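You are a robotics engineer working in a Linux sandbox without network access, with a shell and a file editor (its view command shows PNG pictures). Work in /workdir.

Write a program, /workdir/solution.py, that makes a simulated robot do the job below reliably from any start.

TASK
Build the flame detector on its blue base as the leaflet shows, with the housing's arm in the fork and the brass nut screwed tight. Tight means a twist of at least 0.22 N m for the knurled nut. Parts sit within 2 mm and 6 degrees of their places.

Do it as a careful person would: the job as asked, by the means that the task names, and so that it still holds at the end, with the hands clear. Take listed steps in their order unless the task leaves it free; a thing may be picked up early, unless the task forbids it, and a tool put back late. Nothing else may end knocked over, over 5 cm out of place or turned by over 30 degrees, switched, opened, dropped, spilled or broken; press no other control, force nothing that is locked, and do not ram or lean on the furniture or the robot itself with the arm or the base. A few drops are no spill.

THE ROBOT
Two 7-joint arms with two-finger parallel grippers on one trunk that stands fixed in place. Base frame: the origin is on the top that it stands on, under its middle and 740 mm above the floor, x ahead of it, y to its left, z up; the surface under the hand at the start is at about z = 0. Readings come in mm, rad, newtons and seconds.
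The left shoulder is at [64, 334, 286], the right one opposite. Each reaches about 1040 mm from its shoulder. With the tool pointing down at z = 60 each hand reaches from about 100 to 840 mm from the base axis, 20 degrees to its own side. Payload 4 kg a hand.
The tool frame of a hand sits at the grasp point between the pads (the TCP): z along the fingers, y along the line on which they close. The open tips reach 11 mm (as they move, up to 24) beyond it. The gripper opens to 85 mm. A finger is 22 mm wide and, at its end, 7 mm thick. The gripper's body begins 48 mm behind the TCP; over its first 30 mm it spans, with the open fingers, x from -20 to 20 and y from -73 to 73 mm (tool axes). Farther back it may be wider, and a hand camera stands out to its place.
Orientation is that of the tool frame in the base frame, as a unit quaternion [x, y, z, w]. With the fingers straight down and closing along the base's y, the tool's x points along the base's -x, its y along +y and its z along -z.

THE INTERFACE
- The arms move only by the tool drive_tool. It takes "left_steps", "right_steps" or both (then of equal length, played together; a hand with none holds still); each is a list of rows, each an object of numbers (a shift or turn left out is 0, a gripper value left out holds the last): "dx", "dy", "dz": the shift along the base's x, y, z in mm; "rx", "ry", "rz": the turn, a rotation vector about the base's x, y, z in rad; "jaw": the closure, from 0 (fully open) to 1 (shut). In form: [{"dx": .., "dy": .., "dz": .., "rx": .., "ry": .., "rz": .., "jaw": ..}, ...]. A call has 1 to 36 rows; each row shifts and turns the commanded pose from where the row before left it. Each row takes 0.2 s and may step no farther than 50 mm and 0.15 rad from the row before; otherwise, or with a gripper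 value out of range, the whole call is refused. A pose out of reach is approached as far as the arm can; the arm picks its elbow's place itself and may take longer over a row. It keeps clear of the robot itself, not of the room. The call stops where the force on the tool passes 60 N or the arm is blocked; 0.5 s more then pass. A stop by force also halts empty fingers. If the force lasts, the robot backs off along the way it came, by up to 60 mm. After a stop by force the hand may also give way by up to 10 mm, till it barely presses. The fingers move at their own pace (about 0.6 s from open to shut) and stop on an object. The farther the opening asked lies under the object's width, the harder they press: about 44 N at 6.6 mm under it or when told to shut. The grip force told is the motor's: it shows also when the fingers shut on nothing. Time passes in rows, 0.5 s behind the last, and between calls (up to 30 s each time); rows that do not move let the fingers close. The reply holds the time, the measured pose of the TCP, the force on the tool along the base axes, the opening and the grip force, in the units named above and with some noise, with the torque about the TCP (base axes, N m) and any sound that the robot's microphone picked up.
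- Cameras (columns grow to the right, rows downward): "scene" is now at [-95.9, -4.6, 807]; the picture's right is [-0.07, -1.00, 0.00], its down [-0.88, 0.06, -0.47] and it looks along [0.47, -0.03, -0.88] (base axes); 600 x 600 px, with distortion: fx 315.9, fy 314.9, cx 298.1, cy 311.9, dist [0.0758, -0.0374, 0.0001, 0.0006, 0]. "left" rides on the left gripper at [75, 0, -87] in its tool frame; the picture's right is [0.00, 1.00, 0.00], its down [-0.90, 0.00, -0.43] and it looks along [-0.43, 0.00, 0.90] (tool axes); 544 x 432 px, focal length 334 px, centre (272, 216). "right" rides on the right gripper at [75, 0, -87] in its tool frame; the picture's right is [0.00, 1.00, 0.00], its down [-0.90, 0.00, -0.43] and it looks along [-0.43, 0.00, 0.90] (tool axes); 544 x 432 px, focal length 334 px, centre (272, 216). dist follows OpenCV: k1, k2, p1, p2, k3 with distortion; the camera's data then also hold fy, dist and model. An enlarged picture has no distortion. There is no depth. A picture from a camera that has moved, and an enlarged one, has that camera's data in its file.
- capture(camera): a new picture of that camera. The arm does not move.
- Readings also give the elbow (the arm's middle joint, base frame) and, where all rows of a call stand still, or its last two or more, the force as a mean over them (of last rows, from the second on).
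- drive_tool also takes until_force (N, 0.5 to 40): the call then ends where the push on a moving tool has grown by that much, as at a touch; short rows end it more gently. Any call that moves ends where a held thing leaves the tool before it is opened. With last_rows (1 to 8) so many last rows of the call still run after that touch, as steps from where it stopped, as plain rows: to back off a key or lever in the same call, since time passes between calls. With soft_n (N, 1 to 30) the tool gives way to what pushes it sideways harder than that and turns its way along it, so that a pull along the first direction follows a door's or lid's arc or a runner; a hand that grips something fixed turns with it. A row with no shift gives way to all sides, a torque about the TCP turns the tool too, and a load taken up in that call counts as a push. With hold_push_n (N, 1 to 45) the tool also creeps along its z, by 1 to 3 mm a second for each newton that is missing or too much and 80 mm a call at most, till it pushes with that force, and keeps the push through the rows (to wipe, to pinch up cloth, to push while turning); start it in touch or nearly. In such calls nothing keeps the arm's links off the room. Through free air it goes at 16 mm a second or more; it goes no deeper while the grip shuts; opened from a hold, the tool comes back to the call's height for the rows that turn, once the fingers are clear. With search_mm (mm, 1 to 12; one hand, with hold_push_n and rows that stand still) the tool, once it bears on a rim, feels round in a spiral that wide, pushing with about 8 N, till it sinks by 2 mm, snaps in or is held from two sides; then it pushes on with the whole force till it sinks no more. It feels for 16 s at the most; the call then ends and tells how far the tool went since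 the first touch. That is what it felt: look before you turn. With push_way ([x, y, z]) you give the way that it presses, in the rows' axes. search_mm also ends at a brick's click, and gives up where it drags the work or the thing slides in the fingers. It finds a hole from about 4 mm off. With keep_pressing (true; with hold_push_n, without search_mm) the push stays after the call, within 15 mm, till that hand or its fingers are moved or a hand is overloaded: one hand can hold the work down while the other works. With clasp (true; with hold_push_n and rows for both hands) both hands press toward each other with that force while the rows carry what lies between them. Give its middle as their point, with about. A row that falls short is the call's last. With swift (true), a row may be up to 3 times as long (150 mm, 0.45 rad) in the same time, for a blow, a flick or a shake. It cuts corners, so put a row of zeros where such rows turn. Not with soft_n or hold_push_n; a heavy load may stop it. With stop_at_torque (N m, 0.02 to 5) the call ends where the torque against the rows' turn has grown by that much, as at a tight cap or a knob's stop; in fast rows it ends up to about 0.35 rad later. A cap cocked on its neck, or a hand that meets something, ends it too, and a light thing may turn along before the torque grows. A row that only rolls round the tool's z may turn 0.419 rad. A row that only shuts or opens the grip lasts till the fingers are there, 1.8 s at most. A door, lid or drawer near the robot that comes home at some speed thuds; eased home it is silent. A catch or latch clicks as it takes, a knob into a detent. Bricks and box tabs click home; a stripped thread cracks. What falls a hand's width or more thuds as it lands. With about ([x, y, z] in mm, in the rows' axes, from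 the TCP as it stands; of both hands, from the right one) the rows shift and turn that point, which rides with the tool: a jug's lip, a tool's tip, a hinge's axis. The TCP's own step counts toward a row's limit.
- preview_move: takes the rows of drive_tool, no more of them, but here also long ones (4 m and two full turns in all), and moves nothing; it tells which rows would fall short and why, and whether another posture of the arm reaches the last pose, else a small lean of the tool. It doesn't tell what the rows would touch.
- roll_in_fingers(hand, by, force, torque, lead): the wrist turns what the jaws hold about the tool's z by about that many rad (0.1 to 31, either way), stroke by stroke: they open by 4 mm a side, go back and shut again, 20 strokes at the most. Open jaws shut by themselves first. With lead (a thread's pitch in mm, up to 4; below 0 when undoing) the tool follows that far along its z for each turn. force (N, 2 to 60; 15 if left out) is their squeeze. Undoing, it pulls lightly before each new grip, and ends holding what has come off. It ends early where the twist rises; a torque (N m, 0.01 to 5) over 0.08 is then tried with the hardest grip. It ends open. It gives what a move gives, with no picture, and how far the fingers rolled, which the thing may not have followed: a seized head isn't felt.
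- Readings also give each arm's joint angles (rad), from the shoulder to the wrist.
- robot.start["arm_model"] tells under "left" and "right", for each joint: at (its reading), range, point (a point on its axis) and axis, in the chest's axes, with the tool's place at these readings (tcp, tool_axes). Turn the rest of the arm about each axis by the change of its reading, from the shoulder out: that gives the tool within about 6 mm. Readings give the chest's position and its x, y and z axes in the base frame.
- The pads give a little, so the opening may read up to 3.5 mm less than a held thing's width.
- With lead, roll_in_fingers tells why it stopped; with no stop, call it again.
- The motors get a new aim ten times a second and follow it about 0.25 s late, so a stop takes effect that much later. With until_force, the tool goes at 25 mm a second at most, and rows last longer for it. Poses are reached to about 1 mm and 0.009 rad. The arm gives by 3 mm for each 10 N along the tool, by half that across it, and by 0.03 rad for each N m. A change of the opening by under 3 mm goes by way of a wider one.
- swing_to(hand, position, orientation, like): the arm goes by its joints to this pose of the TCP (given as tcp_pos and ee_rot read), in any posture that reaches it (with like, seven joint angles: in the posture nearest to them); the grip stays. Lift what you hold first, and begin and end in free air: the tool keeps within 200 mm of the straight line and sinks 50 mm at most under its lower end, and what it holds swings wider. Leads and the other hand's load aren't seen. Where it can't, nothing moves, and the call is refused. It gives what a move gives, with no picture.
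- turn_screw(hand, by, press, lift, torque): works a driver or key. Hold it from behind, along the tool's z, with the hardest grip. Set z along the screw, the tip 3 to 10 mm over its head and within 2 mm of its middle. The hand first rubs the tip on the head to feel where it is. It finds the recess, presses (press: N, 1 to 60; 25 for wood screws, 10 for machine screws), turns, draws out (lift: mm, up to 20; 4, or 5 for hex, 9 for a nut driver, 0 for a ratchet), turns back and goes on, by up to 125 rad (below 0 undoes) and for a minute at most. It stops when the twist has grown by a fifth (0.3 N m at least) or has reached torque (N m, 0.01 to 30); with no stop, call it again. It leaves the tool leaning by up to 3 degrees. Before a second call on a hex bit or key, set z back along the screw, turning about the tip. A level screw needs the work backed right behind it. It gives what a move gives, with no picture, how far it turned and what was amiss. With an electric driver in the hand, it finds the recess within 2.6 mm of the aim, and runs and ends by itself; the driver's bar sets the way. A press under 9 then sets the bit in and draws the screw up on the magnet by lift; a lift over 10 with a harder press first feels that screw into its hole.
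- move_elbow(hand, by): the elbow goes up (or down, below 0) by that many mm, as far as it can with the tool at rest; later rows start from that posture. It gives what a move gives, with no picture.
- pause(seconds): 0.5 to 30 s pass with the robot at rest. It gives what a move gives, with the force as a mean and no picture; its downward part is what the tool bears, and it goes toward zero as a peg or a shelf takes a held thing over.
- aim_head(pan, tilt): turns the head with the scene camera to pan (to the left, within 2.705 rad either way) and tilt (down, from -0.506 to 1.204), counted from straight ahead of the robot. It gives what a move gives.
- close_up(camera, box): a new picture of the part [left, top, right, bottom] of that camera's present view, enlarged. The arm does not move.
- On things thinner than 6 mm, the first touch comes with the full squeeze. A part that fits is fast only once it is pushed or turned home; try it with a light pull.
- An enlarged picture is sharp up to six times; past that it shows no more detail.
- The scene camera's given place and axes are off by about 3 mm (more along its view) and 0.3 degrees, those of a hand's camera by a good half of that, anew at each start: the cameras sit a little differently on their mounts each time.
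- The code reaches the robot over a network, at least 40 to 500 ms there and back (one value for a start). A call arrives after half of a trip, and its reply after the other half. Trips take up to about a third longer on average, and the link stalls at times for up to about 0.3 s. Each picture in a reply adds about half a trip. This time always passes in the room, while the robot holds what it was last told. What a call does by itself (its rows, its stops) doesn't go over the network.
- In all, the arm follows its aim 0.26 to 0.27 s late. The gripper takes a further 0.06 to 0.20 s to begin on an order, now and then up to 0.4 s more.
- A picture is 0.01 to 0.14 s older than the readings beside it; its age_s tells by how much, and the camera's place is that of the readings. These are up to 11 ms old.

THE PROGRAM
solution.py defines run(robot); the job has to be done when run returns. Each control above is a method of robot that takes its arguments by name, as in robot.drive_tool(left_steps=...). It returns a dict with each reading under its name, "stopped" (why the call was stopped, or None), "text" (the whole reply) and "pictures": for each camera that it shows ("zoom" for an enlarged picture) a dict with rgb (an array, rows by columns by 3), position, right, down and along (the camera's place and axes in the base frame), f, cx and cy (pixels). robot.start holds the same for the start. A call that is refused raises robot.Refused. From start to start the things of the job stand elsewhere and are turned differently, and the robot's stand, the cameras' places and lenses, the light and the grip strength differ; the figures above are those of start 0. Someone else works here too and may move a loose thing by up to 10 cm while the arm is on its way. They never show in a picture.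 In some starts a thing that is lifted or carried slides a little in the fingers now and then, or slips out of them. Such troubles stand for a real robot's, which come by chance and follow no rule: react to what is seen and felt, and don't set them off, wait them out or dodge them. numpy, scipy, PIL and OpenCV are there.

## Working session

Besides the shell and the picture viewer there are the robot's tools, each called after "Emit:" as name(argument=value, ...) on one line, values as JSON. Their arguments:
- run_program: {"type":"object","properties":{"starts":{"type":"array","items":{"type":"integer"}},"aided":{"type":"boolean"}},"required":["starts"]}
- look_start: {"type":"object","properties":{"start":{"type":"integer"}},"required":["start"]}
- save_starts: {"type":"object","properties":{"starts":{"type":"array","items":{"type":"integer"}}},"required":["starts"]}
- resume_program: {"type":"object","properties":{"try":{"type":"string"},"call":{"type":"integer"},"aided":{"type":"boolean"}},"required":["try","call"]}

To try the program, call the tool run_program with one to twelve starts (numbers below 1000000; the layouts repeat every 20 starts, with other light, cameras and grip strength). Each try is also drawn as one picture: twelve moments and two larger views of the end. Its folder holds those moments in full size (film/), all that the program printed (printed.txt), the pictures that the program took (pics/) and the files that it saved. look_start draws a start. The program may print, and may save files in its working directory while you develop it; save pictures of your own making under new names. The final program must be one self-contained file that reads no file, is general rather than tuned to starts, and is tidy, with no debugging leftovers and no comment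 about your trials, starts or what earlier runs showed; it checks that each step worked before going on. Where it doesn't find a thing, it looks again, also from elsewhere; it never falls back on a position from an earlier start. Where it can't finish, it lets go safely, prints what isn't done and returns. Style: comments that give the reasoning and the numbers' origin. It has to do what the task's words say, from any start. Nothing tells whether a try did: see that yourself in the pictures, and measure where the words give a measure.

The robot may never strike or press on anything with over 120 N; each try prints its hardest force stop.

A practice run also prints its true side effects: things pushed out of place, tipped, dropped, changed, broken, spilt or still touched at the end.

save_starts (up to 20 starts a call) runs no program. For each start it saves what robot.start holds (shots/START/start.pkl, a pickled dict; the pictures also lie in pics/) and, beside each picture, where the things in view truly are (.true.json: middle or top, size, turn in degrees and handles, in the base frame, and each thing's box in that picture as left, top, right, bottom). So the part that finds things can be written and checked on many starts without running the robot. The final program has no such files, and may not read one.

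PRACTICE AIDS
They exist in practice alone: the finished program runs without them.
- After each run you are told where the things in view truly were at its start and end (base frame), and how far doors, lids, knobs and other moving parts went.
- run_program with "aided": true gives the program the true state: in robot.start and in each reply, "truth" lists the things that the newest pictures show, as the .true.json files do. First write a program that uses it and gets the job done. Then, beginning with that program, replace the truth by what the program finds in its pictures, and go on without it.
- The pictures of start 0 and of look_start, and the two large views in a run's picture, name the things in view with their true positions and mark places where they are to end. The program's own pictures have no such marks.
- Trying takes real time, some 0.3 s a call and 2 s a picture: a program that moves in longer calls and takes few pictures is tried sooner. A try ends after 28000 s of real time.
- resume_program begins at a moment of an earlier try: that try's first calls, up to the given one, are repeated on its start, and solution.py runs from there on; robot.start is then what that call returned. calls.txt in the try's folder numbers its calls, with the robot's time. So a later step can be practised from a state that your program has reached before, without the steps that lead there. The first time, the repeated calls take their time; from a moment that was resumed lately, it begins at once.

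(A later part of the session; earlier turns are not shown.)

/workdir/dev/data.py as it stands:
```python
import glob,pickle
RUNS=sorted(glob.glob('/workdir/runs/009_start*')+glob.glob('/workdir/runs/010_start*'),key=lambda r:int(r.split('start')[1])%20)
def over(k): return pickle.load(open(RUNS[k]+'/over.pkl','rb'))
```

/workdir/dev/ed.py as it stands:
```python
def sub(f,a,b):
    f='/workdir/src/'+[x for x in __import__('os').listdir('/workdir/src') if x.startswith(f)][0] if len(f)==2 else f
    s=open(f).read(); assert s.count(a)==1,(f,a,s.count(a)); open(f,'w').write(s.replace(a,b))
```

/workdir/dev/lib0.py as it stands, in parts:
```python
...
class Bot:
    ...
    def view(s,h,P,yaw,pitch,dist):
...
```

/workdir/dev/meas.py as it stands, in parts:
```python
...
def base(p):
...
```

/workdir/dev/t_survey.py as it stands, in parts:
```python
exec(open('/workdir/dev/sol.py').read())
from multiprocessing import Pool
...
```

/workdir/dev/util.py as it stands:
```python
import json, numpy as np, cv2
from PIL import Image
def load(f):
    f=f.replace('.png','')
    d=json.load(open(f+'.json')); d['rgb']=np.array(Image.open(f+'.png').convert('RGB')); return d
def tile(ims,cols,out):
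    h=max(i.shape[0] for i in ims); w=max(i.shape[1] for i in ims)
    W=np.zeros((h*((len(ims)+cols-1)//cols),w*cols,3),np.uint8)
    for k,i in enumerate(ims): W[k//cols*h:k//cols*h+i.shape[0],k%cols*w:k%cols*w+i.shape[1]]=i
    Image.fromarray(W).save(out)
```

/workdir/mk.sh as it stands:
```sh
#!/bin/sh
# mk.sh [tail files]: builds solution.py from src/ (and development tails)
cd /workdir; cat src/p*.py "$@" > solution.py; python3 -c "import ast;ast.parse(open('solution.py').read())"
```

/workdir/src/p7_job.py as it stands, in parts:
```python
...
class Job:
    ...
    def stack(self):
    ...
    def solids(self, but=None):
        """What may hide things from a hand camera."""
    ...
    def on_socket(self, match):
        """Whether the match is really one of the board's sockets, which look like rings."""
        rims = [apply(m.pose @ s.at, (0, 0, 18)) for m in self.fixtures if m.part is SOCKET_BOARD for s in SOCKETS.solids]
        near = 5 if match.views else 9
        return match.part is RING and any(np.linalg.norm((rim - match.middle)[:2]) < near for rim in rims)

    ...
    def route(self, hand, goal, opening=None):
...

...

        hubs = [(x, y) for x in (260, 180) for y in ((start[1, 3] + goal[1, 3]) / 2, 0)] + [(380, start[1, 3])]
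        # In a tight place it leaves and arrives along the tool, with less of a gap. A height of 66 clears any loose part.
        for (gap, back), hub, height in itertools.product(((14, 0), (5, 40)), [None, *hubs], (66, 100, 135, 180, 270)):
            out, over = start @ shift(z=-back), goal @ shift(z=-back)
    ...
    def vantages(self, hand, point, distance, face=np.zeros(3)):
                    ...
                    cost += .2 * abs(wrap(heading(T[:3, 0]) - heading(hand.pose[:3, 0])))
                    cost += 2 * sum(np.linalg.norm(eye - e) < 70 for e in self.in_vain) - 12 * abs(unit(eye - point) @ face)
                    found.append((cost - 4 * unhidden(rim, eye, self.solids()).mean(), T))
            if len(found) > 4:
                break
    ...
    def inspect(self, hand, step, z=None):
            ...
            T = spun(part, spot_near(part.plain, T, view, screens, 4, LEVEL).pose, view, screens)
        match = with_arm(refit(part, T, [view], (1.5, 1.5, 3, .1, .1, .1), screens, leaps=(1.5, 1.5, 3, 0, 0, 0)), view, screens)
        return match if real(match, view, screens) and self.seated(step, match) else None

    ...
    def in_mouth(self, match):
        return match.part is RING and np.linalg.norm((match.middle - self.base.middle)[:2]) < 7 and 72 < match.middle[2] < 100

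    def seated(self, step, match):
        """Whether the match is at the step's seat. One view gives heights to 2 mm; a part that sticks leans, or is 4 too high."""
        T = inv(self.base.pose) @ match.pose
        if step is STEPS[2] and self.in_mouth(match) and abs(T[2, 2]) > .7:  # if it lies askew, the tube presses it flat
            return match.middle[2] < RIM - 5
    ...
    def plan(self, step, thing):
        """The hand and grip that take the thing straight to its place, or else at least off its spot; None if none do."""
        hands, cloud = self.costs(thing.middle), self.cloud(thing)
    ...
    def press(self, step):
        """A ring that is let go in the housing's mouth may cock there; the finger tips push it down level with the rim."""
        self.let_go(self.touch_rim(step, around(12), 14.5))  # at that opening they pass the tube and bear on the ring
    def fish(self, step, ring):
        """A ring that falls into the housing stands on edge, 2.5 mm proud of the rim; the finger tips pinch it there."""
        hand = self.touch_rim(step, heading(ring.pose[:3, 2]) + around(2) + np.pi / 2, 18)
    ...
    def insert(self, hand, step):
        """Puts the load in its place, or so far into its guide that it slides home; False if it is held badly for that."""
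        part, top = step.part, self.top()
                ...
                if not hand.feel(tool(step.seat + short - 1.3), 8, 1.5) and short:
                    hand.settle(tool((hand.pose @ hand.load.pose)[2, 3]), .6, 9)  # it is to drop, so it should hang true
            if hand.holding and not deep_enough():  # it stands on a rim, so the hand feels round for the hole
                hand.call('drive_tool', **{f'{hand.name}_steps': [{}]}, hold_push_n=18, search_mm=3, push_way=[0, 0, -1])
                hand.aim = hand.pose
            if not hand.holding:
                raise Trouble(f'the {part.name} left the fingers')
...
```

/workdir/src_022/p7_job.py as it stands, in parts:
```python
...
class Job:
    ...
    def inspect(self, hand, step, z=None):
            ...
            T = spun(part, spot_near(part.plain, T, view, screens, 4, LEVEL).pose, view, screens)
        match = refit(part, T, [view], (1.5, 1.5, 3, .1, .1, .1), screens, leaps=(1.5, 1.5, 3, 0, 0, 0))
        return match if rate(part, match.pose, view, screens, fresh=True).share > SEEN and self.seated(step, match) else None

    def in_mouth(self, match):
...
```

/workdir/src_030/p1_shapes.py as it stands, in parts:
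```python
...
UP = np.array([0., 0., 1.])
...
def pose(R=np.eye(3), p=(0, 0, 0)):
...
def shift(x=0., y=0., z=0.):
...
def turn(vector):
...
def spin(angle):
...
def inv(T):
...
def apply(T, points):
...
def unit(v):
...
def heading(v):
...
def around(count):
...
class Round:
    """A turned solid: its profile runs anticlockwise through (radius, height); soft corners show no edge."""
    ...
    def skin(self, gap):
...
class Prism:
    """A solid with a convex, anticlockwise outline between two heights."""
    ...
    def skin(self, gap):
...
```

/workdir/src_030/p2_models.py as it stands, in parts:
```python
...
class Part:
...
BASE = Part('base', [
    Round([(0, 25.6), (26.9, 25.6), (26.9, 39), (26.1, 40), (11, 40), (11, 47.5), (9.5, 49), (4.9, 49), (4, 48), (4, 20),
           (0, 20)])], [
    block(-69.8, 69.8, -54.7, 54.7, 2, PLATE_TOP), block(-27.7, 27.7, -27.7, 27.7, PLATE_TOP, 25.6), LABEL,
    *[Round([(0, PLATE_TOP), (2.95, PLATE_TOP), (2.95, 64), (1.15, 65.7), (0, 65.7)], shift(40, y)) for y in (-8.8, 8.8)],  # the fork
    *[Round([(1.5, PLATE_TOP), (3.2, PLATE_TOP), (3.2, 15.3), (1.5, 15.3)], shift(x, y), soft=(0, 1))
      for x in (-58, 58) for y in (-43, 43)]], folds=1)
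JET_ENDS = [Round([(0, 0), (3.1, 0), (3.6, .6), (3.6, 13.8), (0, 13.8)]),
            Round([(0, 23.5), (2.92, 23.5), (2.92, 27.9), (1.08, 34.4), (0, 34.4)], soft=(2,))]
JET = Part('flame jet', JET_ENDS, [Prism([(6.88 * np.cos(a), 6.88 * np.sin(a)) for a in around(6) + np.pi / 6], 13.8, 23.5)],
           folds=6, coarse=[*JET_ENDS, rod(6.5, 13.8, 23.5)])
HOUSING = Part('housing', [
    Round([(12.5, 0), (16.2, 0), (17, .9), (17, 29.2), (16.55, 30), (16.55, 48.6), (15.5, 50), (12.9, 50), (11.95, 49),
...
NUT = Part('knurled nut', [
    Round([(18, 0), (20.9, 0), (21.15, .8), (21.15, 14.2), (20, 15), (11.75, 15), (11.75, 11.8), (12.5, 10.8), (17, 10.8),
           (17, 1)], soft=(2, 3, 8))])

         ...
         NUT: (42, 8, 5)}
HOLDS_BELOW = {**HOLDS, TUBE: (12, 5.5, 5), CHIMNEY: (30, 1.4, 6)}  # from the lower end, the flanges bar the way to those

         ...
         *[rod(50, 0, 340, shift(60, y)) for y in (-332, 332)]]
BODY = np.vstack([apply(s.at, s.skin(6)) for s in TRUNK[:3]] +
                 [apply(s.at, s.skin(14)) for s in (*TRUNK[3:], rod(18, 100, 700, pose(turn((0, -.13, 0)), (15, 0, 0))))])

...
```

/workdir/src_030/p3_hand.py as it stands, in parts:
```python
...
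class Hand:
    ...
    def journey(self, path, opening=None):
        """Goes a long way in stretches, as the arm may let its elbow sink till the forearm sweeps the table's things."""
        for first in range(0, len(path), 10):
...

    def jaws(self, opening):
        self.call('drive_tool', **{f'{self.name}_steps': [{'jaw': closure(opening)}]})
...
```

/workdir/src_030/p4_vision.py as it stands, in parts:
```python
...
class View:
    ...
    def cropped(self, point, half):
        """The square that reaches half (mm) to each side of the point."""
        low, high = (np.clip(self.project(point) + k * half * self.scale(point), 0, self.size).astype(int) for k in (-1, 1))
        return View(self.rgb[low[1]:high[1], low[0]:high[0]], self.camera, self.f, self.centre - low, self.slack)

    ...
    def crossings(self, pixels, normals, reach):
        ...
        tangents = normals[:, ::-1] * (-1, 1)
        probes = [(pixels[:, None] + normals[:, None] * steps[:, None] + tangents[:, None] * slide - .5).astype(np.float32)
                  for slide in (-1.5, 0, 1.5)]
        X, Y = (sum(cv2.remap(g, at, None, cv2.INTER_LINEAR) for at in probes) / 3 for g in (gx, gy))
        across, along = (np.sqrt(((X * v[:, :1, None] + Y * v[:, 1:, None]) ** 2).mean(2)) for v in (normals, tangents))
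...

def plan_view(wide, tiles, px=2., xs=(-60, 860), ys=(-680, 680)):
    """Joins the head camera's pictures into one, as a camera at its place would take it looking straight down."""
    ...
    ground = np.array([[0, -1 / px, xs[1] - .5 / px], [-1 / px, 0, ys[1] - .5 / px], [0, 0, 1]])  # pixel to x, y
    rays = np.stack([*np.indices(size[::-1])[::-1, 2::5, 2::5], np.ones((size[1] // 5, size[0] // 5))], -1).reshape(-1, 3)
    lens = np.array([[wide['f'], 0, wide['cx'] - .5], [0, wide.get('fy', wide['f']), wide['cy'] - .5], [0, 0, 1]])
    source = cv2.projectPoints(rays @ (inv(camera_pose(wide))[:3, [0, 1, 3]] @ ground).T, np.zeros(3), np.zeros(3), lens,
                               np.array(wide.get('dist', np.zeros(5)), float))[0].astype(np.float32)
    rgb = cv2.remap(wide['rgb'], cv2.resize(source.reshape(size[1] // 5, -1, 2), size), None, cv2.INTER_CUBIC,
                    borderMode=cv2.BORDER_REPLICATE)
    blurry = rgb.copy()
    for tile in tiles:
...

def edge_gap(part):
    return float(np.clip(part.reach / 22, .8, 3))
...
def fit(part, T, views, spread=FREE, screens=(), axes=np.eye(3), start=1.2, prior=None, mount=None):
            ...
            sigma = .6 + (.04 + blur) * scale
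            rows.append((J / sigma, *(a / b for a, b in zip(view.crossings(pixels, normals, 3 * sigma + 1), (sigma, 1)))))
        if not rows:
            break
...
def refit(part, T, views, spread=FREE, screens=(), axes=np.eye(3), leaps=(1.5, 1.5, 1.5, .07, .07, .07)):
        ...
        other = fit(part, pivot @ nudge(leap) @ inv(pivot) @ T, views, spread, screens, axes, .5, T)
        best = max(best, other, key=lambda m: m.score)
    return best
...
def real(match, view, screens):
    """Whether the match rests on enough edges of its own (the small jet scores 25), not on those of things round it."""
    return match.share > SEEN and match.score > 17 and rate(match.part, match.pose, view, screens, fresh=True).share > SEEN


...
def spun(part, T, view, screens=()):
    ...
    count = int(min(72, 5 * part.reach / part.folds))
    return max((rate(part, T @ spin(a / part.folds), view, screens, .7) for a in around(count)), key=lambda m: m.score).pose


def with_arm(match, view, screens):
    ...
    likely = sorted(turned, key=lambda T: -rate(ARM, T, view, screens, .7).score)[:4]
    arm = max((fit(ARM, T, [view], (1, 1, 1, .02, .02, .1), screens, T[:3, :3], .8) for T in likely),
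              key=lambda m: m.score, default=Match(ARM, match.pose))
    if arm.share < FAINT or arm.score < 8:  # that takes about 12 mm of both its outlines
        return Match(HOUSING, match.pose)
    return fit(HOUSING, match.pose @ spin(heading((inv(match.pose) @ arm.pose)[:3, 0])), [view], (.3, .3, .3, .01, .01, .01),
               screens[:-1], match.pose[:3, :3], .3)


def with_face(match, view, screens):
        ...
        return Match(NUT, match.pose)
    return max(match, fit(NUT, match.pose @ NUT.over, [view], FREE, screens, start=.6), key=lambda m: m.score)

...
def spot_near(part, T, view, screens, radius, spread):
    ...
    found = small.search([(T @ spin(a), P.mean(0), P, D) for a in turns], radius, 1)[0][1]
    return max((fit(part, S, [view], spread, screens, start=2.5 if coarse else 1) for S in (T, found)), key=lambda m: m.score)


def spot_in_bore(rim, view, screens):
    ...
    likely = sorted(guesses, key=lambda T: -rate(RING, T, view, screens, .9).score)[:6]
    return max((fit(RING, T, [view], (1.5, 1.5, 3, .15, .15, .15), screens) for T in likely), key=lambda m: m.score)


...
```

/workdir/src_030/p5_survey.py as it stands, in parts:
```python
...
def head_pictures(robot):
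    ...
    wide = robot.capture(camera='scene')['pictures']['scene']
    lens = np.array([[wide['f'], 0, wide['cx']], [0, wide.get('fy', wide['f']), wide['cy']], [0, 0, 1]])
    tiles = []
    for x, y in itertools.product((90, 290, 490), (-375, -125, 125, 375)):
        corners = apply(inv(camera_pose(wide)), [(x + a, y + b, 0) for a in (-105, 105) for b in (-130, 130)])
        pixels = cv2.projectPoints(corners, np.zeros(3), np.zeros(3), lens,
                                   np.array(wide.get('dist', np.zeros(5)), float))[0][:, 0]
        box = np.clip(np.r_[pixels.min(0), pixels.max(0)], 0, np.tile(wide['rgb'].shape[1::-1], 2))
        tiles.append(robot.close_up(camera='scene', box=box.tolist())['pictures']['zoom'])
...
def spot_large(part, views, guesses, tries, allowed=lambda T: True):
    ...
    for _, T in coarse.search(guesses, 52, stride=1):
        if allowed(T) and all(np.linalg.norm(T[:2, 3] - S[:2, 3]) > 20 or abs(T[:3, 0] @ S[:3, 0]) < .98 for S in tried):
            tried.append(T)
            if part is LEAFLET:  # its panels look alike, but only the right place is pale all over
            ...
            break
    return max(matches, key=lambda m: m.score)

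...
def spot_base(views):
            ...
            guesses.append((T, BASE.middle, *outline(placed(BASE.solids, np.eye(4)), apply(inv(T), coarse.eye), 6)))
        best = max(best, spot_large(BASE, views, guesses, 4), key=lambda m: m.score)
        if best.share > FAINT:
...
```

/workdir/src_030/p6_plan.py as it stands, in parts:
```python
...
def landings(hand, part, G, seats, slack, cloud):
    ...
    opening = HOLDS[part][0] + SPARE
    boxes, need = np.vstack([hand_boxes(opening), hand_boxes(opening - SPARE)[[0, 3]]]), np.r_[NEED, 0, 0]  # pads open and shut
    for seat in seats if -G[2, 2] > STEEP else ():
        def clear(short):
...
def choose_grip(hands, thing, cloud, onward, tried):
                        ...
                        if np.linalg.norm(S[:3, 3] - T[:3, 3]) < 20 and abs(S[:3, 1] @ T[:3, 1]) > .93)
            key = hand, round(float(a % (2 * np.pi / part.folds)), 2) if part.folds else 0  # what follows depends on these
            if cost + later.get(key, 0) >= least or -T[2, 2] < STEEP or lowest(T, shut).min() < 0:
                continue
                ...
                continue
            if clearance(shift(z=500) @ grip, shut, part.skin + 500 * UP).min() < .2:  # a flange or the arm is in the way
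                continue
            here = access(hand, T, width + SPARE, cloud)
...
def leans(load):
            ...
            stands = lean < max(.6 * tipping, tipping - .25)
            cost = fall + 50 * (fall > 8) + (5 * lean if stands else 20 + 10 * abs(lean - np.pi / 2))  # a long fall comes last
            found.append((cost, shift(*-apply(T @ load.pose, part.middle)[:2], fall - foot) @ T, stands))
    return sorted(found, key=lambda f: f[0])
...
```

```bash
cd /workdir && cat src/p*.py > /tmp/before.py && cat > /tmp/e.py <<'E'
import sys; sys.path.insert(0,'/workdir/dev')
from ed import sub
sub('p2',"""    Round([(0, 25.6), (26.9, 25.6), (26.9, 39), (26.1, 40), (11, 40), (11, 47.5), (9.5, 49), (4.9, 49), (4, 48), (4, 20),
           (0, 20)])], [""","""    Round([(0, 25.6), (26.9, 25.6), (26.9, 39), (26.1, 40), (11, 40), (11, 47.5), (9.5, 49), (4.9, 49), (4, 48),
           (4, 20), (0, 20)])], [""")
sub('p2',"""    *[Round([(0, PLATE_TOP), (2.95, PLATE_TOP), (2.95, 64), (1.15, 65.7), (0, 65.7)], shift(40, y)) for y in (-8.8, 8.8)],  # the fork
""","""    *[Round([(0, PLATE_TOP), (2.95, PLATE_TOP), (2.95, 64), (1.15, 65.7), (0, 65.7)], shift(40, y))
      for y in (-8.8, 8.8)],  # the fork
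""")
sub('p2',"""      for x in (-58, 58) for y in (-43, 43)]], folds=1)""","""      for x in (-58, 58) for y in (-43, 43)]], folds=1)  # the screws in its corners""")
sub('p2',"""JET = Part('flame jet', JET_ENDS, [Prism([(6.88 * np.cos(a), 6.88 * np.sin(a)) for a in around(6) + np.pi / 6], 13.8, 23.5)],
           folds=6, coarse=[*JET_ENDS, rod(6.5, 13.8, 23.5)])""","""JET = Part('flame jet', JET_ENDS,
           [Prism([(6.88 * np.cos(a), 6.88 * np.sin(a)) for a in around(6) + np.pi / 6], 13.8, 23.5)],
           folds=6, coarse=[*JET_ENDS, rod(6.5, 13.8, 23.5)])""")
sub('p2',"""    Round([(18, 0), (20.9, 0), (21.15, .8), (21.15, 14.2), (20, 15), (11.75, 15), (11.75, 11.8), (12.5, 10.8), (17, 10.8),
           (17, 1)], soft=(2, 3, 8))])""","""    Round([(18, 0), (20.9, 0), (21.15, .8), (21.15, 14.2), (20, 15), (11.75, 15), (11.75, 11.8), (12.5, 10.8),
           (17, 10.8), (17, 1)], soft=(2, 3, 8))])""")
sub('p2',"""HOLDS_BELOW = {**HOLDS, TUBE: (12, 5.5, 5), CHIMNEY: (30, 1.4, 6)}  # from the lower end, the flanges bar the way to those""",
"""HOLDS_BELOW = {**HOLDS, TUBE: (12, 5.5, 5), CHIMNEY: (30, 1.4, 6)}  # from the lower end, where flanges bar the way""")
sub('p2',"""BODY = np.vstack([apply(s.at, s.skin(6)) for s in TRUNK[:3]] +
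                 [apply(s.at, s.skin(14)) for s in (*TRUNK[3:], rod(18, 100, 700, pose(turn((0, -.13, 0)), (15, 0, 0))))])""",
"""POLE = rod(18, 100, 700, pose(turn((0, -.13, 0)), (15, 0, 0)))
BODY = np.vstack([apply(s.at, s.skin(6)) for s in TRUNK[:3]] + [apply(s.at, s.skin(14)) for s in (*TRUNK[3:], POLE)])""")
sub('p3',"Goes a long way in stretches, as the arm may let its elbow sink till the forearm sweeps the table's things.","Goes a long way in stretches, as the arm may let its elbow sink till the forearm sweeps the table.")
sub('p4',"""        low, high = (np.clip(self.project(point) + k * half * self.scale(point), 0, self.size).astype(int) for k in (-1, 1))
""","""        middle, reach = self.project(point), half * self.scale(point)
        low, high = np.clip([middle - reach, middle + reach], 0, self.size).astype(int)
""")
sub('p4',"""        probes = [(pixels[:, None] + normals[:, None] * steps[:, None] + tangents[:, None] * slide - .5).astype(np.float32)
                  for slide in (-1.5, 0, 1.5)]
""","""        lines = pixels[:, None] + normals[:, None] * steps[:, None] - .5
        probes = [(lines + tangents[:, None] * slide).astype(np.float32) for slide in (-1.5, 0, 1.5)]
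""")
sub('p4',"""    rays = np.stack([*np.indices(size[::-1])[::-1, 2::5, 2::5], np.ones((size[1] // 5, size[0] // 5))], -1).reshape(-1, 3)
    lens = np.array([[wide['f'], 0, wide['cx'] - .5], [0, wide.get('fy', wide['f']), wide['cy'] - .5], [0, 0, 1]])
    source = cv2.projectPoints(rays @ (inv(camera_pose(wide))[:3, [0, 1, 3]] @ ground).T, np.zeros(3), np.zeros(3), lens,
                               np.array(wide.get('dist', np.zeros(5)), float))[0].astype(np.float32)
    rgb = cv2.remap(wide['rgb'], cv2.resize(source.reshape(size[1] // 5, -1, 2), size), None, cv2.INTER_CUBIC,
                    borderMode=cv2.BORDER_REPLICATE)
""","""    v, u = np.indices(size[::-1])[:, 2::5, 2::5]  # the lens is smooth, so every fifth pixel is enough
    floor = (np.stack([u, v, np.ones_like(u)], -1) @ ground.T * (1, 1, 0)).reshape(-1, 3)
    source = (through_lens(wide, floor) - .5).astype(np.float32).reshape(*u.shape, 2)
    rgb = cv2.remap(wide['rgb'], cv2.resize(source, size), None, cv2.INTER_CUBIC, borderMode=cv2.BORDER_REPLICATE)
""")
sub('p4','''def plan_view(wide''','''def through_lens(picture, points):
    """The pixels of the points in a picture that has distortion."""
    lens = np.array([[picture['f'], 0, picture['cx']], [0, picture.get('fy', picture['f']), picture['cy']], [0, 0, 1]])
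    return cv2.projectPoints(apply(inv(camera_pose(picture)), points), np.zeros(3), np.zeros(3), lens,
                             np.array(picture.get('dist', np.zeros(5)), float))[0][:, 0]


def plan_view(wide''')
sub('p5',"""    lens = np.array([[wide['f'], 0, wide['cx']], [0, wide.get('fy', wide['f']), wide['cy']], [0, 0, 1]])
""","")
sub('p5',"""        corners = apply(inv(camera_pose(wide)), [(x + a, y + b, 0) for a in (-105, 105) for b in (-130, 130)])
        pixels = cv2.projectPoints(corners, np.zeros(3), np.zeros(3), lens,
                                   np.array(wide.get('dist', np.zeros(5)), float))[0][:, 0]
""","""        pixels = through_lens(wide, [(x + a, y + b, 0) for a in (-105, 105) for b in (-130, 130)])
""")
sub('p4',"""            rows.append((J / sigma, *(a / b for a, b in zip(view.crossings(pixels, normals, 3 * sigma + 1), (sigma, 1)))))
""","""            offsets, strengths = view.crossings(pixels, normals, 3 * sigma + 1)
            rows.append((J / sigma, offsets / sigma, strengths))
""")
sub('p4','''    """Whether the match rests on enough edges of its own (the small jet scores 25), not on those of things round it."""
    return match.share > SEEN and match.score > 17 and rate(match.part, match.pose, view, screens, fresh=True).share > SEEN
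''','''    """Whether the match rests on enough edges of its own (the smallest part has 25 mm), not on those round it."""
    return (match.share > SEEN and match.score > 17 and
            rate(match.part, match.pose, view, screens, fresh=True).share > SEEN)
''')
sub('p4',"""    return max((rate(part, T @ spin(a / part.folds), view, screens, .7) for a in around(count)), key=lambda m: m.score).pose
""","""    return best_of(rate(part, T @ spin(a / part.folds), view, screens, .7) for a in around(count)).pose
""")
sub('p4','''def edge_gap(part):''','''def best_of(matches):
    return max(matches, key=lambda m: m.score)


def edge_gap(part):''')
sub('p4',"""    return fit(HOUSING, match.pose @ spin(heading((inv(match.pose) @ arm.pose)[:3, 0])), [view], (.3, .3, .3, .01, .01, .01),
               screens[:-1], match.pose[:3, :3], .3)
""","""    T = match.pose @ spin(heading((inv(match.pose) @ arm.pose)[:3, 0]))
    return fit(HOUSING, T, [view], (.3, .3, .3, .01, .01, .01), screens[:-1], match.pose[:3, :3], .3)
""")
sub('p4',"""    return max((fit(part, S, [view], spread, screens, start=2.5 if coarse else 1) for S in (T, found)), key=lambda m: m.score)
""","""    return best_of(fit(part, S, [view], spread, screens, start=2.5 if coarse else 1) for S in (T, found))
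""")
sub('p4',"""    return max((fit(RING, T, [view], (1.5, 1.5, 3, .15, .15, .15), screens) for T in likely), key=lambda m: m.score)
""","""    return best_of(fit(RING, T, [view], (1.5, 1.5, 3, .15, .15, .15), screens) for T in likely)
""")
sub('p4',"best = max(best, other, key=lambda m: m.score)","best = best_of([best, other])")
sub('p4',"return max(match, fit(NUT, match.pose @ NUT.over, [view], FREE, screens, start=.6), key=lambda m: m.score)","return best_of([match, fit(NUT, match.pose @ NUT.over, [view], FREE, screens, start=.6)])")
sub('p4',"""    arm = max((fit(ARM, T, [view], (1, 1, 1, .02, .02, .1), screens, T[:3, :3], .8) for T in likely),
              key=lambda m: m.score, default=Match(ARM, match.pose))
""","""    arm = best_of([Match(ARM, match.pose),
                   *(fit(ARM, T, [view], (1, 1, 1, .02, .02, .1), screens, T[:3, :3], .8) for T in likely)])
""")
sub('p5',"    return max(matches, key=lambda m: m.score)","    return best_of(matches)")
sub('p5',"best = max(best, spot_large(BASE, views, guesses, 4), key=lambda m: m.score)","best = best_of([best, spot_large(BASE, views, guesses, 4)])")
sub('p5',"""        if allowed(T) and all(np.linalg.norm(T[:2, 3] - S[:2, 3]) > 20 or abs(T[:3, 0] @ S[:3, 0]) < .98 for S in tried):
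""","""        if allowed(T) and all(np.linalg.norm((T - S)[:2, 3]) > 20 or abs(T[:3, 0] @ S[:3, 0]) < .98 for S in tried):
""")
sub('p6',"""    boxes, need = np.vstack([hand_boxes(opening), hand_boxes(opening - SPARE)[[0, 3]]]), np.r_[NEED, 0, 0]  # pads open and shut
""","""    boxes = np.vstack([hand_boxes(opening), hand_boxes(opening - SPARE)[[0, 3]]])  # with the pads both open and shut
    need = np.r_[NEED, 0, 0]
""")
sub('p6',"""            key = hand, round(float(a % (2 * np.pi / part.folds)), 2) if part.folds else 0  # what follows depends on these
""","""            key = hand, round(float(a % (2 * np.pi / part.folds)), 2) if part.folds else 0  # these decide what follows
""")
sub('p6',"""            if clearance(shift(z=500) @ grip, shut, part.skin + 500 * UP).min() < .2:  # a flange or the arm is in the way
""","""            if clearance(shift(z=500) @ grip, shut, part.skin + 500 * UP).min() < .2:  # its flange or arm is in the way
""")
sub('p6',"""            cost = fall + 50 * (fall > 8) + (5 * lean if stands else 20 + 10 * abs(lean - np.pi / 2))  # a long fall comes last
""","""            cost = fall + 50 * (fall > 8)  # a longer fall is the last resort
            cost += 5 * lean if stands else 20 + 10 * abs(lean - np.pi / 2)
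""")
sub('p7',"""        rims = [apply(m.pose @ s.at, (0, 0, 18)) for m in self.fixtures if m.part is SOCKET_BOARD for s in SOCKETS.solids]
""","""        boards = [m.pose for m in self.fixtures if m.part is SOCKET_BOARD]
        rims = [apply(T @ s.at, (0, 0, 18)) for T in boards for s in SOCKETS.solids]
""")
sub('p7',"""        # In a tight place it leaves and arrives along the tool, with less of a gap. A height of 66 clears any loose part.
""","""        # In a tight place it leaves and arrives along the tool, with less of a gap. 66 mm clear any loose part.
""")
sub('p7',"""                    cost += 2 * sum(np.linalg.norm(eye - e) < 70 for e in self.in_vain) - 12 * abs(unit(eye - point) @ face)
""","""                    cost += 2 * sum(np.linalg.norm(eye - e) < 70 for e in self.in_vain)
                    cost -= 12 * abs(unit(eye - point) @ face)
""")
sub('p7',"""        match = with_arm(refit(part, T, [view], (1.5, 1.5, 3, .1, .1, .1), screens, leaps=(1.5, 1.5, 3, 0, 0, 0)), view, screens)
""","""        match = refit(part, T, [view], (1.5, 1.5, 3, .1, .1, .1), screens, leaps=(1.5, 1.5, 3, 0, 0, 0))
        match = with_arm(match, view, screens)
""")
sub('p7',"""        return match.part is RING and np.linalg.norm((match.middle - self.base.middle)[:2]) < 7 and 72 < match.middle[2] < 100
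""","""        \"\"\"Whether the match is a ring in the housing's bore, or at most its own height over that.\"\"\"
        on_axis = np.linalg.norm((match.middle - self.base.middle)[:2]) < 7
        return match.part is RING and on_axis and 72 < match.middle[2] < 100
""")
sub('p7','''        """Whether the match is at the step's seat. One view gives heights to 2 mm; a part that sticks leans, or is 4 too high."""
''','''        """Whether the match is at its seat. One view gives heights to 2 mm; a stuck part leans or is 4 too high."""
''')
sub('p7',"# if it lies askew, the tube presses it flat","# if askew, the tube presses it flat")
sub('p7',"The hand and grip that take the thing straight to its place, or else at least off its spot; None if none do.","The hand and grip that take the thing straight to its place, or else at least off its spot, or None.")
sub('p7',"A ring that is let go in the housing's mouth may cock there; the finger tips push it down level with the rim.","A ring that is let go in the housing's mouth may cock there; the finger tips push it level with the rim.")
sub('p7',"A ring that falls into the housing stands on edge, 2.5 mm proud of the rim; the finger tips pinch it there.","A ring that falls into the housing stands on edge, 2.5 mm proud of the rim; the tips pinch it there.")
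sub('p7',"Puts the load in its place, or so far into its guide that it slides home; False if it is held badly for that.","Puts the load in its place, or so far into its guide that it slides home; False if it is held badly.")
sub('p7',"# it is to drop, so it should hang true","# it is to drop, so it must hang true")
sub('p7',"""                hand.call('drive_tool', **{f'{hand.name}_steps': [{}]}, hold_push_n=18, search_mm=3, push_way=[0, 0, -1])
                hand.aim = hand.pose
""","""                hand.feel_round()
""")
sub('p3','''    def jaws(self, opening):''','''    def feel_round(self):
        """Presses down and searches in a spiral, 3 mm wide as that is about the worst error of a measured place."""
        self.call('drive_tool', **{f'{self.name}_steps': [{}]}, hold_push_n=18, search_mm=3, push_way=[0, 0, -1])
        self.aim = self.pose

    def jaws(self, opening):''')
E
python3 /tmp/e.py; awk 'length>120{print FILENAME": "FNR": "length}' src/p*.py; cat dev/t_survey.py; ls shots | head -30 | tr '\n' ' '; python3 -m pyflakes --version
```

```text
exec(open('/workdir/dev/sol.py').read())
from multiprocessing import Pool
cv2.setNumThreads(1)
def job(k):
    o=over(k); t0=time.time(); plan=plan_view(o['wide'],o['tiles']); t1=time.time()
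    base,others=spot_fixtures(plan); t2=time.time(); fx=[base]+others
    blobs=spot_blobs(plan,fx); ms,db=spot_parts(plan,fx,(JET,HOUSING,RING,TUBE,CHIMNEY,NUT)); t3=time.time()
    tb=[t for t in o['things'] if t['name']=='detector base'][0]
    s='%2d t %.0f leaflet %.2f blobs %d'%(k,t3-t0,fx[1].share,len(blobs))
    used=set(); good=[]
    for t in o['things']:
        part=BY.get(t['name'])
        if part is None or part is BASE: continue
        P=true_mid(t)+np.r_[base.pose[:2,3]-tb['centre'][:2],0]; c=[m for m in ms if m.part is part and np.linalg.norm((m.middle-P)[:2])<10]
        if not c: s+=' | MISS %s at %s blob %.0f'%(part.name,P,min(np.linalg.norm((b-P)[:2]) for b in blobs))+str([(round(m.share,2),int(m.score)) for m in db if m.part is part and np.linalg.norm((m.middle-P)[:2])<10])
        else:
            used.add(id(c[0])); good.append((part.name,c[0].share,c[0].score))
            if abs(np.degrees(tilt(c[0].pose))-t['tilt'])>12: s+=' | tilt %s %d/%d'%(part.name,np.degrees(tilt(c[0].pose)),t['tilt'])
    f=[m for m in ms if id(m) not in used and m.score>30]
    if f: s+=' | false '+', '.join('%s %.2f %d (%d %d)'%(m.part.name.split()[-1],m.share,m.score,*m.middle[:2]) for m in f[:2])
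    im=draw(plan,[(m.part,m.pose) for m in fx],col=(255,255,0)); im=draw(plan,[(m.part,m.pose) for m in ms],im)
    for b in blobs: cv2.circle(im,plan.project(b).astype(int).tolist(),40,(0,255,255),2)
    Image.fromarray(cv2.resize(im,None,fx=.5,fy=.5,interpolation=cv2.INTER_AREA)).save('/tmp/s%d.png'%k)
    return s,good
ks=[int(a) for a in sys.argv[1:]] or range(20)
R=Pool(2).map(job,ks,1)
for s,_ in R: print(s)
G=sum((g for _,g in R),[])
for n in sorted({g[0] for g in G}): print(n,'share',np.percentile([r[1] for r in G if r[0]==n],[0,10,50,100])*100,'score',np.percentile([r[2] for r in G if r[0]==n],[0,10,50,100]))
0 1 10 11 12 13 14 15 16 17 18 19 2 3 4 5 6 7 8 9 
python3.13: No module named pyflakes
```

```bash
cd /workdir && ./mk.sh && cat > dev/unused.py <<'E'
import ast,re,collections
s=open('/workdir/solution.py').read(); t=ast.parse(s)
use=collections.Counter()
for n in ast.walk(t):
    if isinstance(n,ast.Name) and isinstance(n.ctx,ast.Load): use[n.id]+=1
    if isinstance(n,ast.Attribute) and isinstance(n.ctx,ast.Load): use[n.attr]+=1
for n in ast.walk(t):
    if isinstance(n,(ast.FunctionDef,ast.ClassDef)) and not use[n.name] and not n.name.startswith('__'): print('unused def',n.name)
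    if isinstance(n,ast.Attribute) and isinstance(n.ctx,ast.Store) and not use[n.attr]: print('unused attr',n.attr)
    if isinstance(n,ast.alias) and not use[(n.asname or n.name)]: print('unused import',n.name)
    if isinstance(n,ast.FunctionDef):
        loads={x.id for x in ast.walk(n) if isinstance(x,ast.Name) and isinstance(x.ctx,ast.Load)}
        for x in ast.walk(n):
            if isinstance(x,ast.Name) and isinstance(x.ctx,ast.Store) and x.id not in loads and x.id!='_': print('unused local',n.name,x.id)
        for a in n.args.args:
            if a.arg not in loads and a.arg!='self': print('unused arg',n.name,a.arg)
for n in t.body:
    if isinstance(n,ast.Assign):
        for x in ast.walk(n):
            if isinstance(x,ast.Name) and isinstance(x.ctx,ast.Store) and not use[x.id]: print('unused const',x.id)
E
python3 dev/unused.py; cat > /tmp/t.py <<'E'
exec(open('/workdir/dev/sol.py').read())
old={}; exec(open('/tmp/before.py').read(),old)
o=over(3); a=plan_view(o['wide'],o['tiles']); b=old['plan_view'](o['wide'],o['tiles'])
print(np.abs(a.rgb.astype(int)-b.rgb).max(), np.abs(a.rgb.astype(int)-b.rgb).mean())
E
python3 /tmp/t.py; time python3 dev/t_survey.py 0 6 8 11 18 12
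```

```text
unused local floor_at low
unused arg edges eye
unused arg to_mat hand
0 0.0
 0 t 24 leaflet 0.53 blobs 24 | false housing 0.48 32 (27 -302)
 6 t 29 leaflet 0.43 blobs 24 | MISS insulator ring at [110.1 -64.    4. ] blob 4[(np.float64(0.52), 56), (np.float64(0.52), 53)] | false tube 0.61 65 (105 -63), housing 0.45 34 (430 36)
 8 t 36 leaflet 0.50 blobs 24 | MISS insulator ring at [86.2 29.3  4. ] blob 8[(np.float64(0.56), 36), (np.float64(0.56), 36)] | false tube 0.69 36 (83 28), housing 0.47 49 (174 -41)
11 t 39 leaflet 0.42 blobs 24 | MISS insulator ring at [96.9 84.   4. ] blob 5[(np.float64(0.51), 53), (np.float64(0.5), 47)] | false tube 0.64 71 (93 80)
18 t 32 leaflet 0.55 blobs 24 | false ring 0.50 44 (174 -184), housing 0.58 37 (26 -314)
12 t 26 leaflet 0.54 blobs 24 | false nut 0.48 35 (256 -498)
castle chimney share [56.6 59.6 68.7 70.6] score [ 96.2 108.1 138.9 157.5]
collector tube share [51.2 54.6 58.4 75.3] score [33.9 40.9 49.8 95.9]
flame jet share [63.6 65.3 69.  83.2] score [39.5 43.4 53.4 64.4]
housing share [56.6 57.2 62.5 67.6] score [137.3 137.6 156.3 194.2]
insulator ring share [55.5 56.5 64.  67. ] score [ 66.6  70.4  86.6 100.1]
knurled nut share [61.3 63.8 76.  86.7] score [ 87.1 101.3 143.9 188.3]
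real	1m36.846s
user	3m7.799s
sys	0m1.922s
```

```bash
cd /workdir && python3 - <<'E'
import sys; sys.path.insert(0,'/workdir/dev')
from ed import sub
sub('p5',"low, high = thing.part.solids[thing.part is BASE].box","high = thing.part.solids[thing.part is BASE].box[1]")
E
./mk.sh dev/trace_tail.py
```

```text
(no output)
```

Emit:
run_program(starts=[128,131,138,130,134,121])

```text
start 128: the program ran to its end; ended at 505 s after 319 calls; force stops 0; side effects: none; picture: runs/031_start128/film.png
truly, at the start (base frame, mm): detector base middle [178.0, -27.0, 33.0], turned -93.0 degrees; flame jet middle [39.0, 69.0, 18.0], turned -21.0 degrees; collector housing middle [178.0, 205.0, 33.0], turned -90.0 degrees; insulator ring middle [86.0, 33.0, 4.0], turned -7.0 degrees; collector tube middle [188.0, -289.0, 18.0], turned -52.0 degrees; insulator ring middle [424.0, -248.0, 4.0], turned 58.0 degrees; castle chimney middle [313.0, 34.0, 15.0], turned -156.0 degrees; knurled nut middle [343.0, 291.0, 8.0], turned 77.0 degrees; flame detector leaflet middle [459.0, 25.0, 133.0], turned -86.0 degrees; purple glove carton middle [480.0, -385.0, 35.0], turned -96.0 degrees; detector small parts board middle [210.0, -200.0, 11.0], turned -90.0 degrees; green wipes box middle [480.0, 385.0, 40.0], turned -82.0 degrees; detector metal parts board middle [210.0, 200.0, 4.0], turned -90.0 degrees
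truly, at the end (base frame, mm): detector base middle [178.0, -27.0, 33.0], turned -93.0 degrees; collector housing middle [178.0, -47.0, 65.0], turned -93.0 degrees; collector tube middle [179.0, -26.0, 86.0], turned -57.0 degrees; castle chimney middle [179.0, -26.0, 104.0], turned 173.0 degrees; knurled nut middle [179.0, -26.0, 89.0], turned 25.0 degrees; green wipes box middle [480.0, 385.0, 40.0], turned -82.0 degrees; centrifuge stop key middle [351.0, 804.0, 166.0], slid to -0.0 (shut 0.0, open 2.0); purple glove carton middle [480.0, -385.0, 35.0], turned -96.0 degrees
truly, parts that move: centrifuge stop key slides from 0 (shut) to 2 (open) mm: -0 at the start, -0 to -0 on the way, -0 at the end
The detector is built and its nut is tight.

start 131: the program ran to its end; ended at 720 s after 352 calls; force stops 0; side effects: none; picture: runs/031_start131/film.png
truly, at the start (base frame, mm): detector base middle [232.0, -14.0, 33.0], turned 162.0 degrees; flame jet middle [180.0, -362.0, 18.0], turned -69.0 degrees; collector housing middle [178.0, 205.0, 33.0], turned -90.0 degrees; insulator ring middle [95.0, 84.0, 4.0], turned -152.0 degrees; collector tube middle [256.0, -205.0, 26.0], turned 158.0 degrees; insulator ring middle [324.0, -141.0, 4.0], turned 178.0 degrees; castle chimney middle [285.0, 253.0, 23.0], turned 100.0 degrees; knurled nut middle [286.0, 114.0, 12.0], turned 79.0 degrees; flame detector leaflet middle [465.0, 13.0, 133.0], turned -92.0 degrees; green wipes box middle [480.0, 385.0, 40.0], turned -82.0 degrees; purple glove carton middle [480.0, -385.0, 35.0], turned -96.0 degrees; detector small parts board middle [195.0, -201.0, 11.0], turned -98.0 degrees; detector metal parts board middle [210.0,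 200.0, 4.0], turned -90.0 degrees
truly, at the end (base frame, mm): detector base middle [232.0, -14.0, 33.0], turned 162.0 degrees; collector housing middle [212.0, -8.0, 65.0], turned 163.0 degrees; collector tube middle [233.0, -14.0, 86.0], turned 172.0 degrees; castle chimney middle [232.0, -14.0, 104.0], turned 76.0 degrees; knurled nut middle [232.0, -14.0, 89.0], turned 56.0 degrees; green wipes box middle [480.0, 385.0, 40.0], turned -82.0 degrees; centrifuge stop key middle [351.0, 804.0, 166.0], slid to -0.0 (shut 0.0, open 2.0); purple glove carton middle [480.0, -385.0, 35.0], turned -96.0 degrees
truly, parts that move: centrifuge stop key slides from 0 (shut) to 2 (open) mm: -0 at the start, -0 to -0 on the way, -0 at the end
The detector is built and its nut is tight.

start 138: the program ran to its end; ended at 646 s after 323 calls; force stops 0; side effects: none; picture: runs/031_start138/film.png
truly, at the start (base frame, mm): detector base middle [237.0, 32.0, 33.0], turned -154.0 degrees; flame jet middle [374.0, -252.0, 18.0], turned -37.0 degrees; collector housing middle [74.0, 77.0, 25.0], turned -92.0 degrees; insulator ring middle [121.0, -121.0, 10.0], turned 142.0 degrees; collector tube middle [133.0, -160.0, 26.0], turned 95.0 degrees; insulator ring middle [156.0, -283.0, 4.0], turned -90.0 degrees; castle chimney middle [303.0, 276.0, 20.0], turned 172.0 degrees; knurled nut middle [316.0, 386.0, 8.0], turned -164.0 degrees; green wipes box middle [480.0, 435.0, 40.0], turned -82.0 degrees; flame detector leaflet middle [458.0, 47.0, 133.0], turned -92.0 degrees; detector metal parts board middle [210.0, 250.0, 4.0], turned -90.0 degrees; detector small parts board middle [210.0, -150.0, 11.0], turned -90.0 degrees; purple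 glove carton middle [480.0, -335.0, 35.0], turned -96.0 degrees
truly, at the end (base frame, mm): detector base middle [237.0, 32.0, 33.0], turned -154.0 degrees; collector housing middle [219.0, 22.0, 65.0], turned -154.0 degrees; collector tube middle [238.0, 31.0, 86.0], turned 91.0 degrees; castle chimney middle [238.0, 30.0, 104.0], turned -156.0 degrees; knurled nut middle [238.0, 31.0, 89.0], turned 152.0 degrees; green wipes box middle [480.0, 435.0, 40.0], turned -82.0 degrees; purple glove carton middle [480.0, -335.0, 35.0], turned -96.0 degrees; centrifuge stop key middle [352.0, 854.0, 166.0], slid to -0.0 (shut 0.0, open 2.0); detector metal parts board middle [210.0, 250.0, 4.0], turned -90.0 degrees
truly, parts that move: centrifuge stop key slides from 0 (shut) to 2 (open) mm: -0 at the start, -0 to -0 on the way, -0 at the end
The detector is built and its nut is tight.

start 130: the program ran to its end; ended at 492 s after 287 calls; force stops 0; side effects: none; picture: runs/031_start130/film.png
truly, at the start (base frame, mm): detector base middle [204.0, 34.0, 33.0], turned -17.0 degrees; flame jet middle [242.0, -302.0, 18.0], turned -147.0 degrees; collector housing middle [397.0, 294.0, 25.0], turned -158.0 degrees; insulator ring middle [206.0, -90.0, 12.0], turned 22.0 degrees; collector tube middle [315.0, -152.0, 26.0], turned -109.0 degrees; insulator ring middle [310.0, -81.0, 10.0], turned 55.0 degrees; castle chimney middle [157.0, 180.0, 15.0], turned -175.0 degrees; knurled nut middle [240.0, 157.0, 12.0], turned -78.0 degrees; flame detector leaflet middle [494.0, -30.0, 133.0], turned -84.0 degrees; green wipes box middle [530.0, 435.0, 40.0], turned -82.0 degrees; detector small parts board middle [232.0, -145.0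, 11.0], turned -78.0 degrees; detector metal parts board middle [260.0, 250.0, 4.0], turned -90.0 degrees; purple glove carton middle [530.0, -335.0, 35.0], turned -96.0 degrees
truly, at the end (base frame, mm): detector base middle [204.0, 34.0, 33.0], turned -17.0 degrees; collector housing middle [224.0, 29.0, 65.0], turned -17.0 degrees; collector tube middle [204.0, 35.0, 86.0], turned -126.0 degrees; castle chimney middle [204.0, 35.0, 104.0], turned 161.0 degrees; knurled nut middle [204.0, 35.0, 89.0], turned -98.0 degrees; green wipes box middle [530.0, 435.0, 40.0], turned -82.0 degrees; purple glove carton middle [530.0, -335.0, 35.0], turned -96.0 degrees; detector metal parts board middle [260.0, 250.0, 4.0], turned -90.0 degrees; centrifuge stop key middle [402.0, 854.0, 166.0], slid to -0.0 (shut 0.0, open 2.0)
truly, parts that move: centrifuge stop key slides from 0 (shut) to 2 (open) mm: -0 at the start, -0 to -0 on the way, -0 at the end
The detector is built and its nut is tight.

start 134: the program ran to its end; ended at 625 s after 349 calls; force stops 0; side effects: none; picture: runs/031_start134/film.png
truly, at the start (base frame, mm): detector base middle [355.0, -75.0, 33.0], turned -14.0 degrees; flame jet middle [256.0, -340.0, 18.0], turned -30.0 degrees; collector housing middle [278.0, 155.0, 33.0], turned -90.0 degrees; insulator ring middle [152.0, -123.0, 4.0], turned -33.0 degrees; collector tube middle [417.0, -305.0, 18.0], turned -153.0 degrees; insulator ring middle [201.0, -228.0, 4.0], turned 137.0 degrees; castle chimney middle [262.0, 56.0, 15.0], turned -33.0 degrees; knurled nut middle [415.0, 92.0, 11.0], turned -44.0 degrees; flame detector leaflet middle [562.0, -41.0, 133.0], turned -89.0 degrees; purple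 glove carton middle [580.0, -435.0, 35.0], turned -96.0 degrees; detector small parts board middle [310.0, -250.0, 11.0], turned -90.0 degrees; detector metal parts board middle [310.0, 150.0, 4.0], turned -90.0 degrees; green wipes box middle [580.0, 335.0, 40.0], turned -82.0 degrees
truly, at the end (base frame, mm): detector base middle [355.0, -75.0, 33.0], turned -14.0 degrees; collector housing middle [375.0, -80.0, 65.0], turned -14.0 degrees; collector tube middle [355.0, -74.0, 86.0], turned -165.0 degrees; castle chimney middle [355.0, -75.0, 104.0], turned -19.0 degrees; knurled nut middle [356.0, -75.0, 89.0], turned -83.0 degrees; centrifuge stop key middle [451.0, 754.0, 166.0], slid to -0.0 (shut 0.0, open 2.0); centrifuge start key middle [451.0, 794.0, 166.0], slid to -0.0 (shut 0.0, open 2.0); detector small parts board middle [310.0, -250.0, 11.0], turned -90.0 degrees; purple glove carton middle [580.0, -435.0, 35.0], turned -96.0 degrees; green wipes box middle [580.0, 335.0, 40.0], turned -82.0 degrees
truly, parts that move: centrifuge stop key slides from 0 (shut) to 2 (open) mm: -0 at the start, -0 to -0 on the way, -0 at the end; centrifuge start key slides from 0 (shut) to 2 (open) mm: -0 at the start, -0 to -0 on the way, -0 at the end
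The detector is built and its nut is tight.

start 121: the program ran to its end; ended at 578 s after 325 calls; force stops 0; side effects: none; picture: runs/031_start121/film.png
truly, at the start (base frame, mm): detector base middle [199.0, 57.0, 33.0], turned 80.0 degrees; collector housing middle [178.0, 254.0, 33.0], turned -90.0 degrees; insulator ring middle [258.0, -152.0, 12.0], turned -134.0 degrees; collector tube middle [93.0, -199.0, 9.0], turned -56.0 degrees; insulator ring middle [298.0, -12.0, 4.0], turned -80.0 degrees; castle chimney middle [321.0, 361.0, 15.0], turned 60.0 degrees; knurled nut middle [317.0, 250.0, 8.0], turned 3.0 degrees; flame detector leaflet middle [475.0, 60.0, 133.0], turned -92.0 degrees; green wipes box middle [480.0, 435.0, 40.0], turned -82.0 degrees; detector small parts board middle [210.0, -150.0, 11.0], turned -90.0 degrees; detector metal parts board middle [210.0, 250.0, 4.0], turned -90.0 degrees; centrifuge start key middle [352.0, 894.0, 166.0], slid to -0.0 (shut 0.0, open 2.0); purple glove carton middle [480.0, -335.0, 35.0], turned -96.0 degrees
truly, at the end (base frame, mm): detector base middle [199.0, 57.0, 33.0], turned 80.0 degrees; collector housing middle [202.0, 77.0, 65.0], turned 81.0 degrees; collector tube middle [199.0, 56.0, 86.0], turned -112.0 degrees; castle chimney middle [199.0, 56.0, 104.0], turned 78.0 degrees; knurled nut middle [199.0, 56.0, 89.0], turned -27.0 degrees; green wipes box middle [480.0, 435.0, 40.0], turned -82.0 degrees; purple glove carton middle [480.0, -335.0, 35.0], turned -96.0 degrees; centrifuge stop key middle [352.0, 854.0, 166.0], slid to -0.0 (shut 0.0, open 2.0); detector metal parts board middle [210.0, 250.0, 4.0], turned -90.0 degrees
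truly, parts that move: centrifuge start key slides from 0 (shut) to 2 (open) mm: -0 at the start, -0 to -0 on the way, -0 at the end; centrifuge stop key slides from 0 (shut) to 2 (open) mm: -0 at the start, -0 to -0 on the way, -0 at the end
The detector is built and its nut is tight.
```

```bash
cd /workdir; ./ev.sh 031; cp -r src src_031; ./mk.sh; grep -h -A1 "roll_" runs/031_start128/log.txt | cut -c1-420 | head -12
```

```text
== /workdir/runs/031_start121
survey | jet: r0/0 | housing: r0/0 | ring: r0/0 | tube: none l57/20 stop@#140 !!pick fingers touched something on their way to collector tube; survey | tube: none l57/20 set_down | tube: l57/45 v51:aim_0.17/2.3 | ring: l0/0 | chimney: l0/0 | nut: r0/0 stop@#304 screw r17.4 r1.65 r0.03 calls 325 cpu 126.640498216
== /workdir/runs/031_start128
survey | jet: r20/20 | housing: r0/0 | ring: r0/0 | tube: l0/0 | ring: l20/20 | chimney: l0/0 | nut: l0/0 screw r17.9 r1.25 r0.19 pv calls 319 cpu 112.694206373
== /workdir/runs/031_start130
survey | jet: l0/0 stop@#59 | housing: l0/0 | ring: l10/28 el368 el540^ | tube: l0/0 | ring: l0/0 | chimney: r0/0 | nut: r0/12 v76:aim_0.57/0.6 stop@#266 screw r16.4 r2.49 r0.03 calls 287 cpu 84.954057994
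== /workdir/runs/031_start131
survey | jet: l10/6 | housing: r0/0 | ring: r0/0 | tube: !!find collector tube is not where it was seen; survey | tube: find_strayed v42:insp0.33/1.2 l0/0 | ring: r0/0 | chimney: r0/0 | nut: r0/13 screw r14.6 r4.25 r0.03 calls 352 cpu 114.076540834
== /workdir/runs/031_start134
survey | jet: l0/0 stop@#58 | housing: r0/0 | ring: l0/0 | tube: r0/0 | ring: l0/0 v52:chec0.03/0.1 !!check insulator ring is no longer where it was seen; survey | ring: l0/0 | chimney: l0/0 | nut: r0/12 screw r17.9 r1.22 r0.03 calls 349 cpu 100.212313733
== /workdir/runs/031_start138
survey | jet: r0/0 | housing: r0/0 | ring: l10/10 | tube: l0/0 | ring: r0/41 | chimney: !!find castle chimney is not where it was seen; survey | chimney: find_strayed v61:insp0.35/4.2 l0/0 | nut: l0/0 stop@#303 screw r17.9 r1.20 r0.01 calls 323 cpu 122.210871695
  #251 t444 l roll_ n0 {'by': 31, 'torque': 0.32} -> [179.1 -26.5 107.6] t0.5 h79 err [ 1.1 -0.7 -3.5] rot 49.5 F [ 0.4  1.1 -0.6] op 62.2 gf 0 q3 -1.32 q7 2.66 
['stopped', 'text', 't', 'chest position', 'chest axes', 'head pan, tilt', 'fingers rolled', 'strokes', 'pictures']
--
  #252 t469 l roll_ n0 {'by': 31, 'torque': 0.32} -> [180.4 -26.9 107.4] t0.7 h177 err [ 1.3 -0.4 -0.2] rot 97.7 F [ 0.4 -0.3  0.2] op 62.2 gf 0 q3 -0.93 q7 1.27 the twist at the wrist rose to the torque asked for
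      fingers rolled: 1.257 strokes: 3 stopped: the twist at the wrist rose to the torque asked for
  #253 t481 l roll_ n0 {'by': 31, 'torque': 0.32} -> [180.  -26.8 107.6] t0.7 h159 err [-0.4  0.1  0.2] rot 18.0 F [ 0.5 -0.5  0.1] op 63.4 gf 0 q3 -1.00 q7 1.52 the twist at the wrist rose to the torque asked for
      fingers rolled: 0.192 strokes: 2 stopped: the twist at the wrist rose to the torque asked for
```

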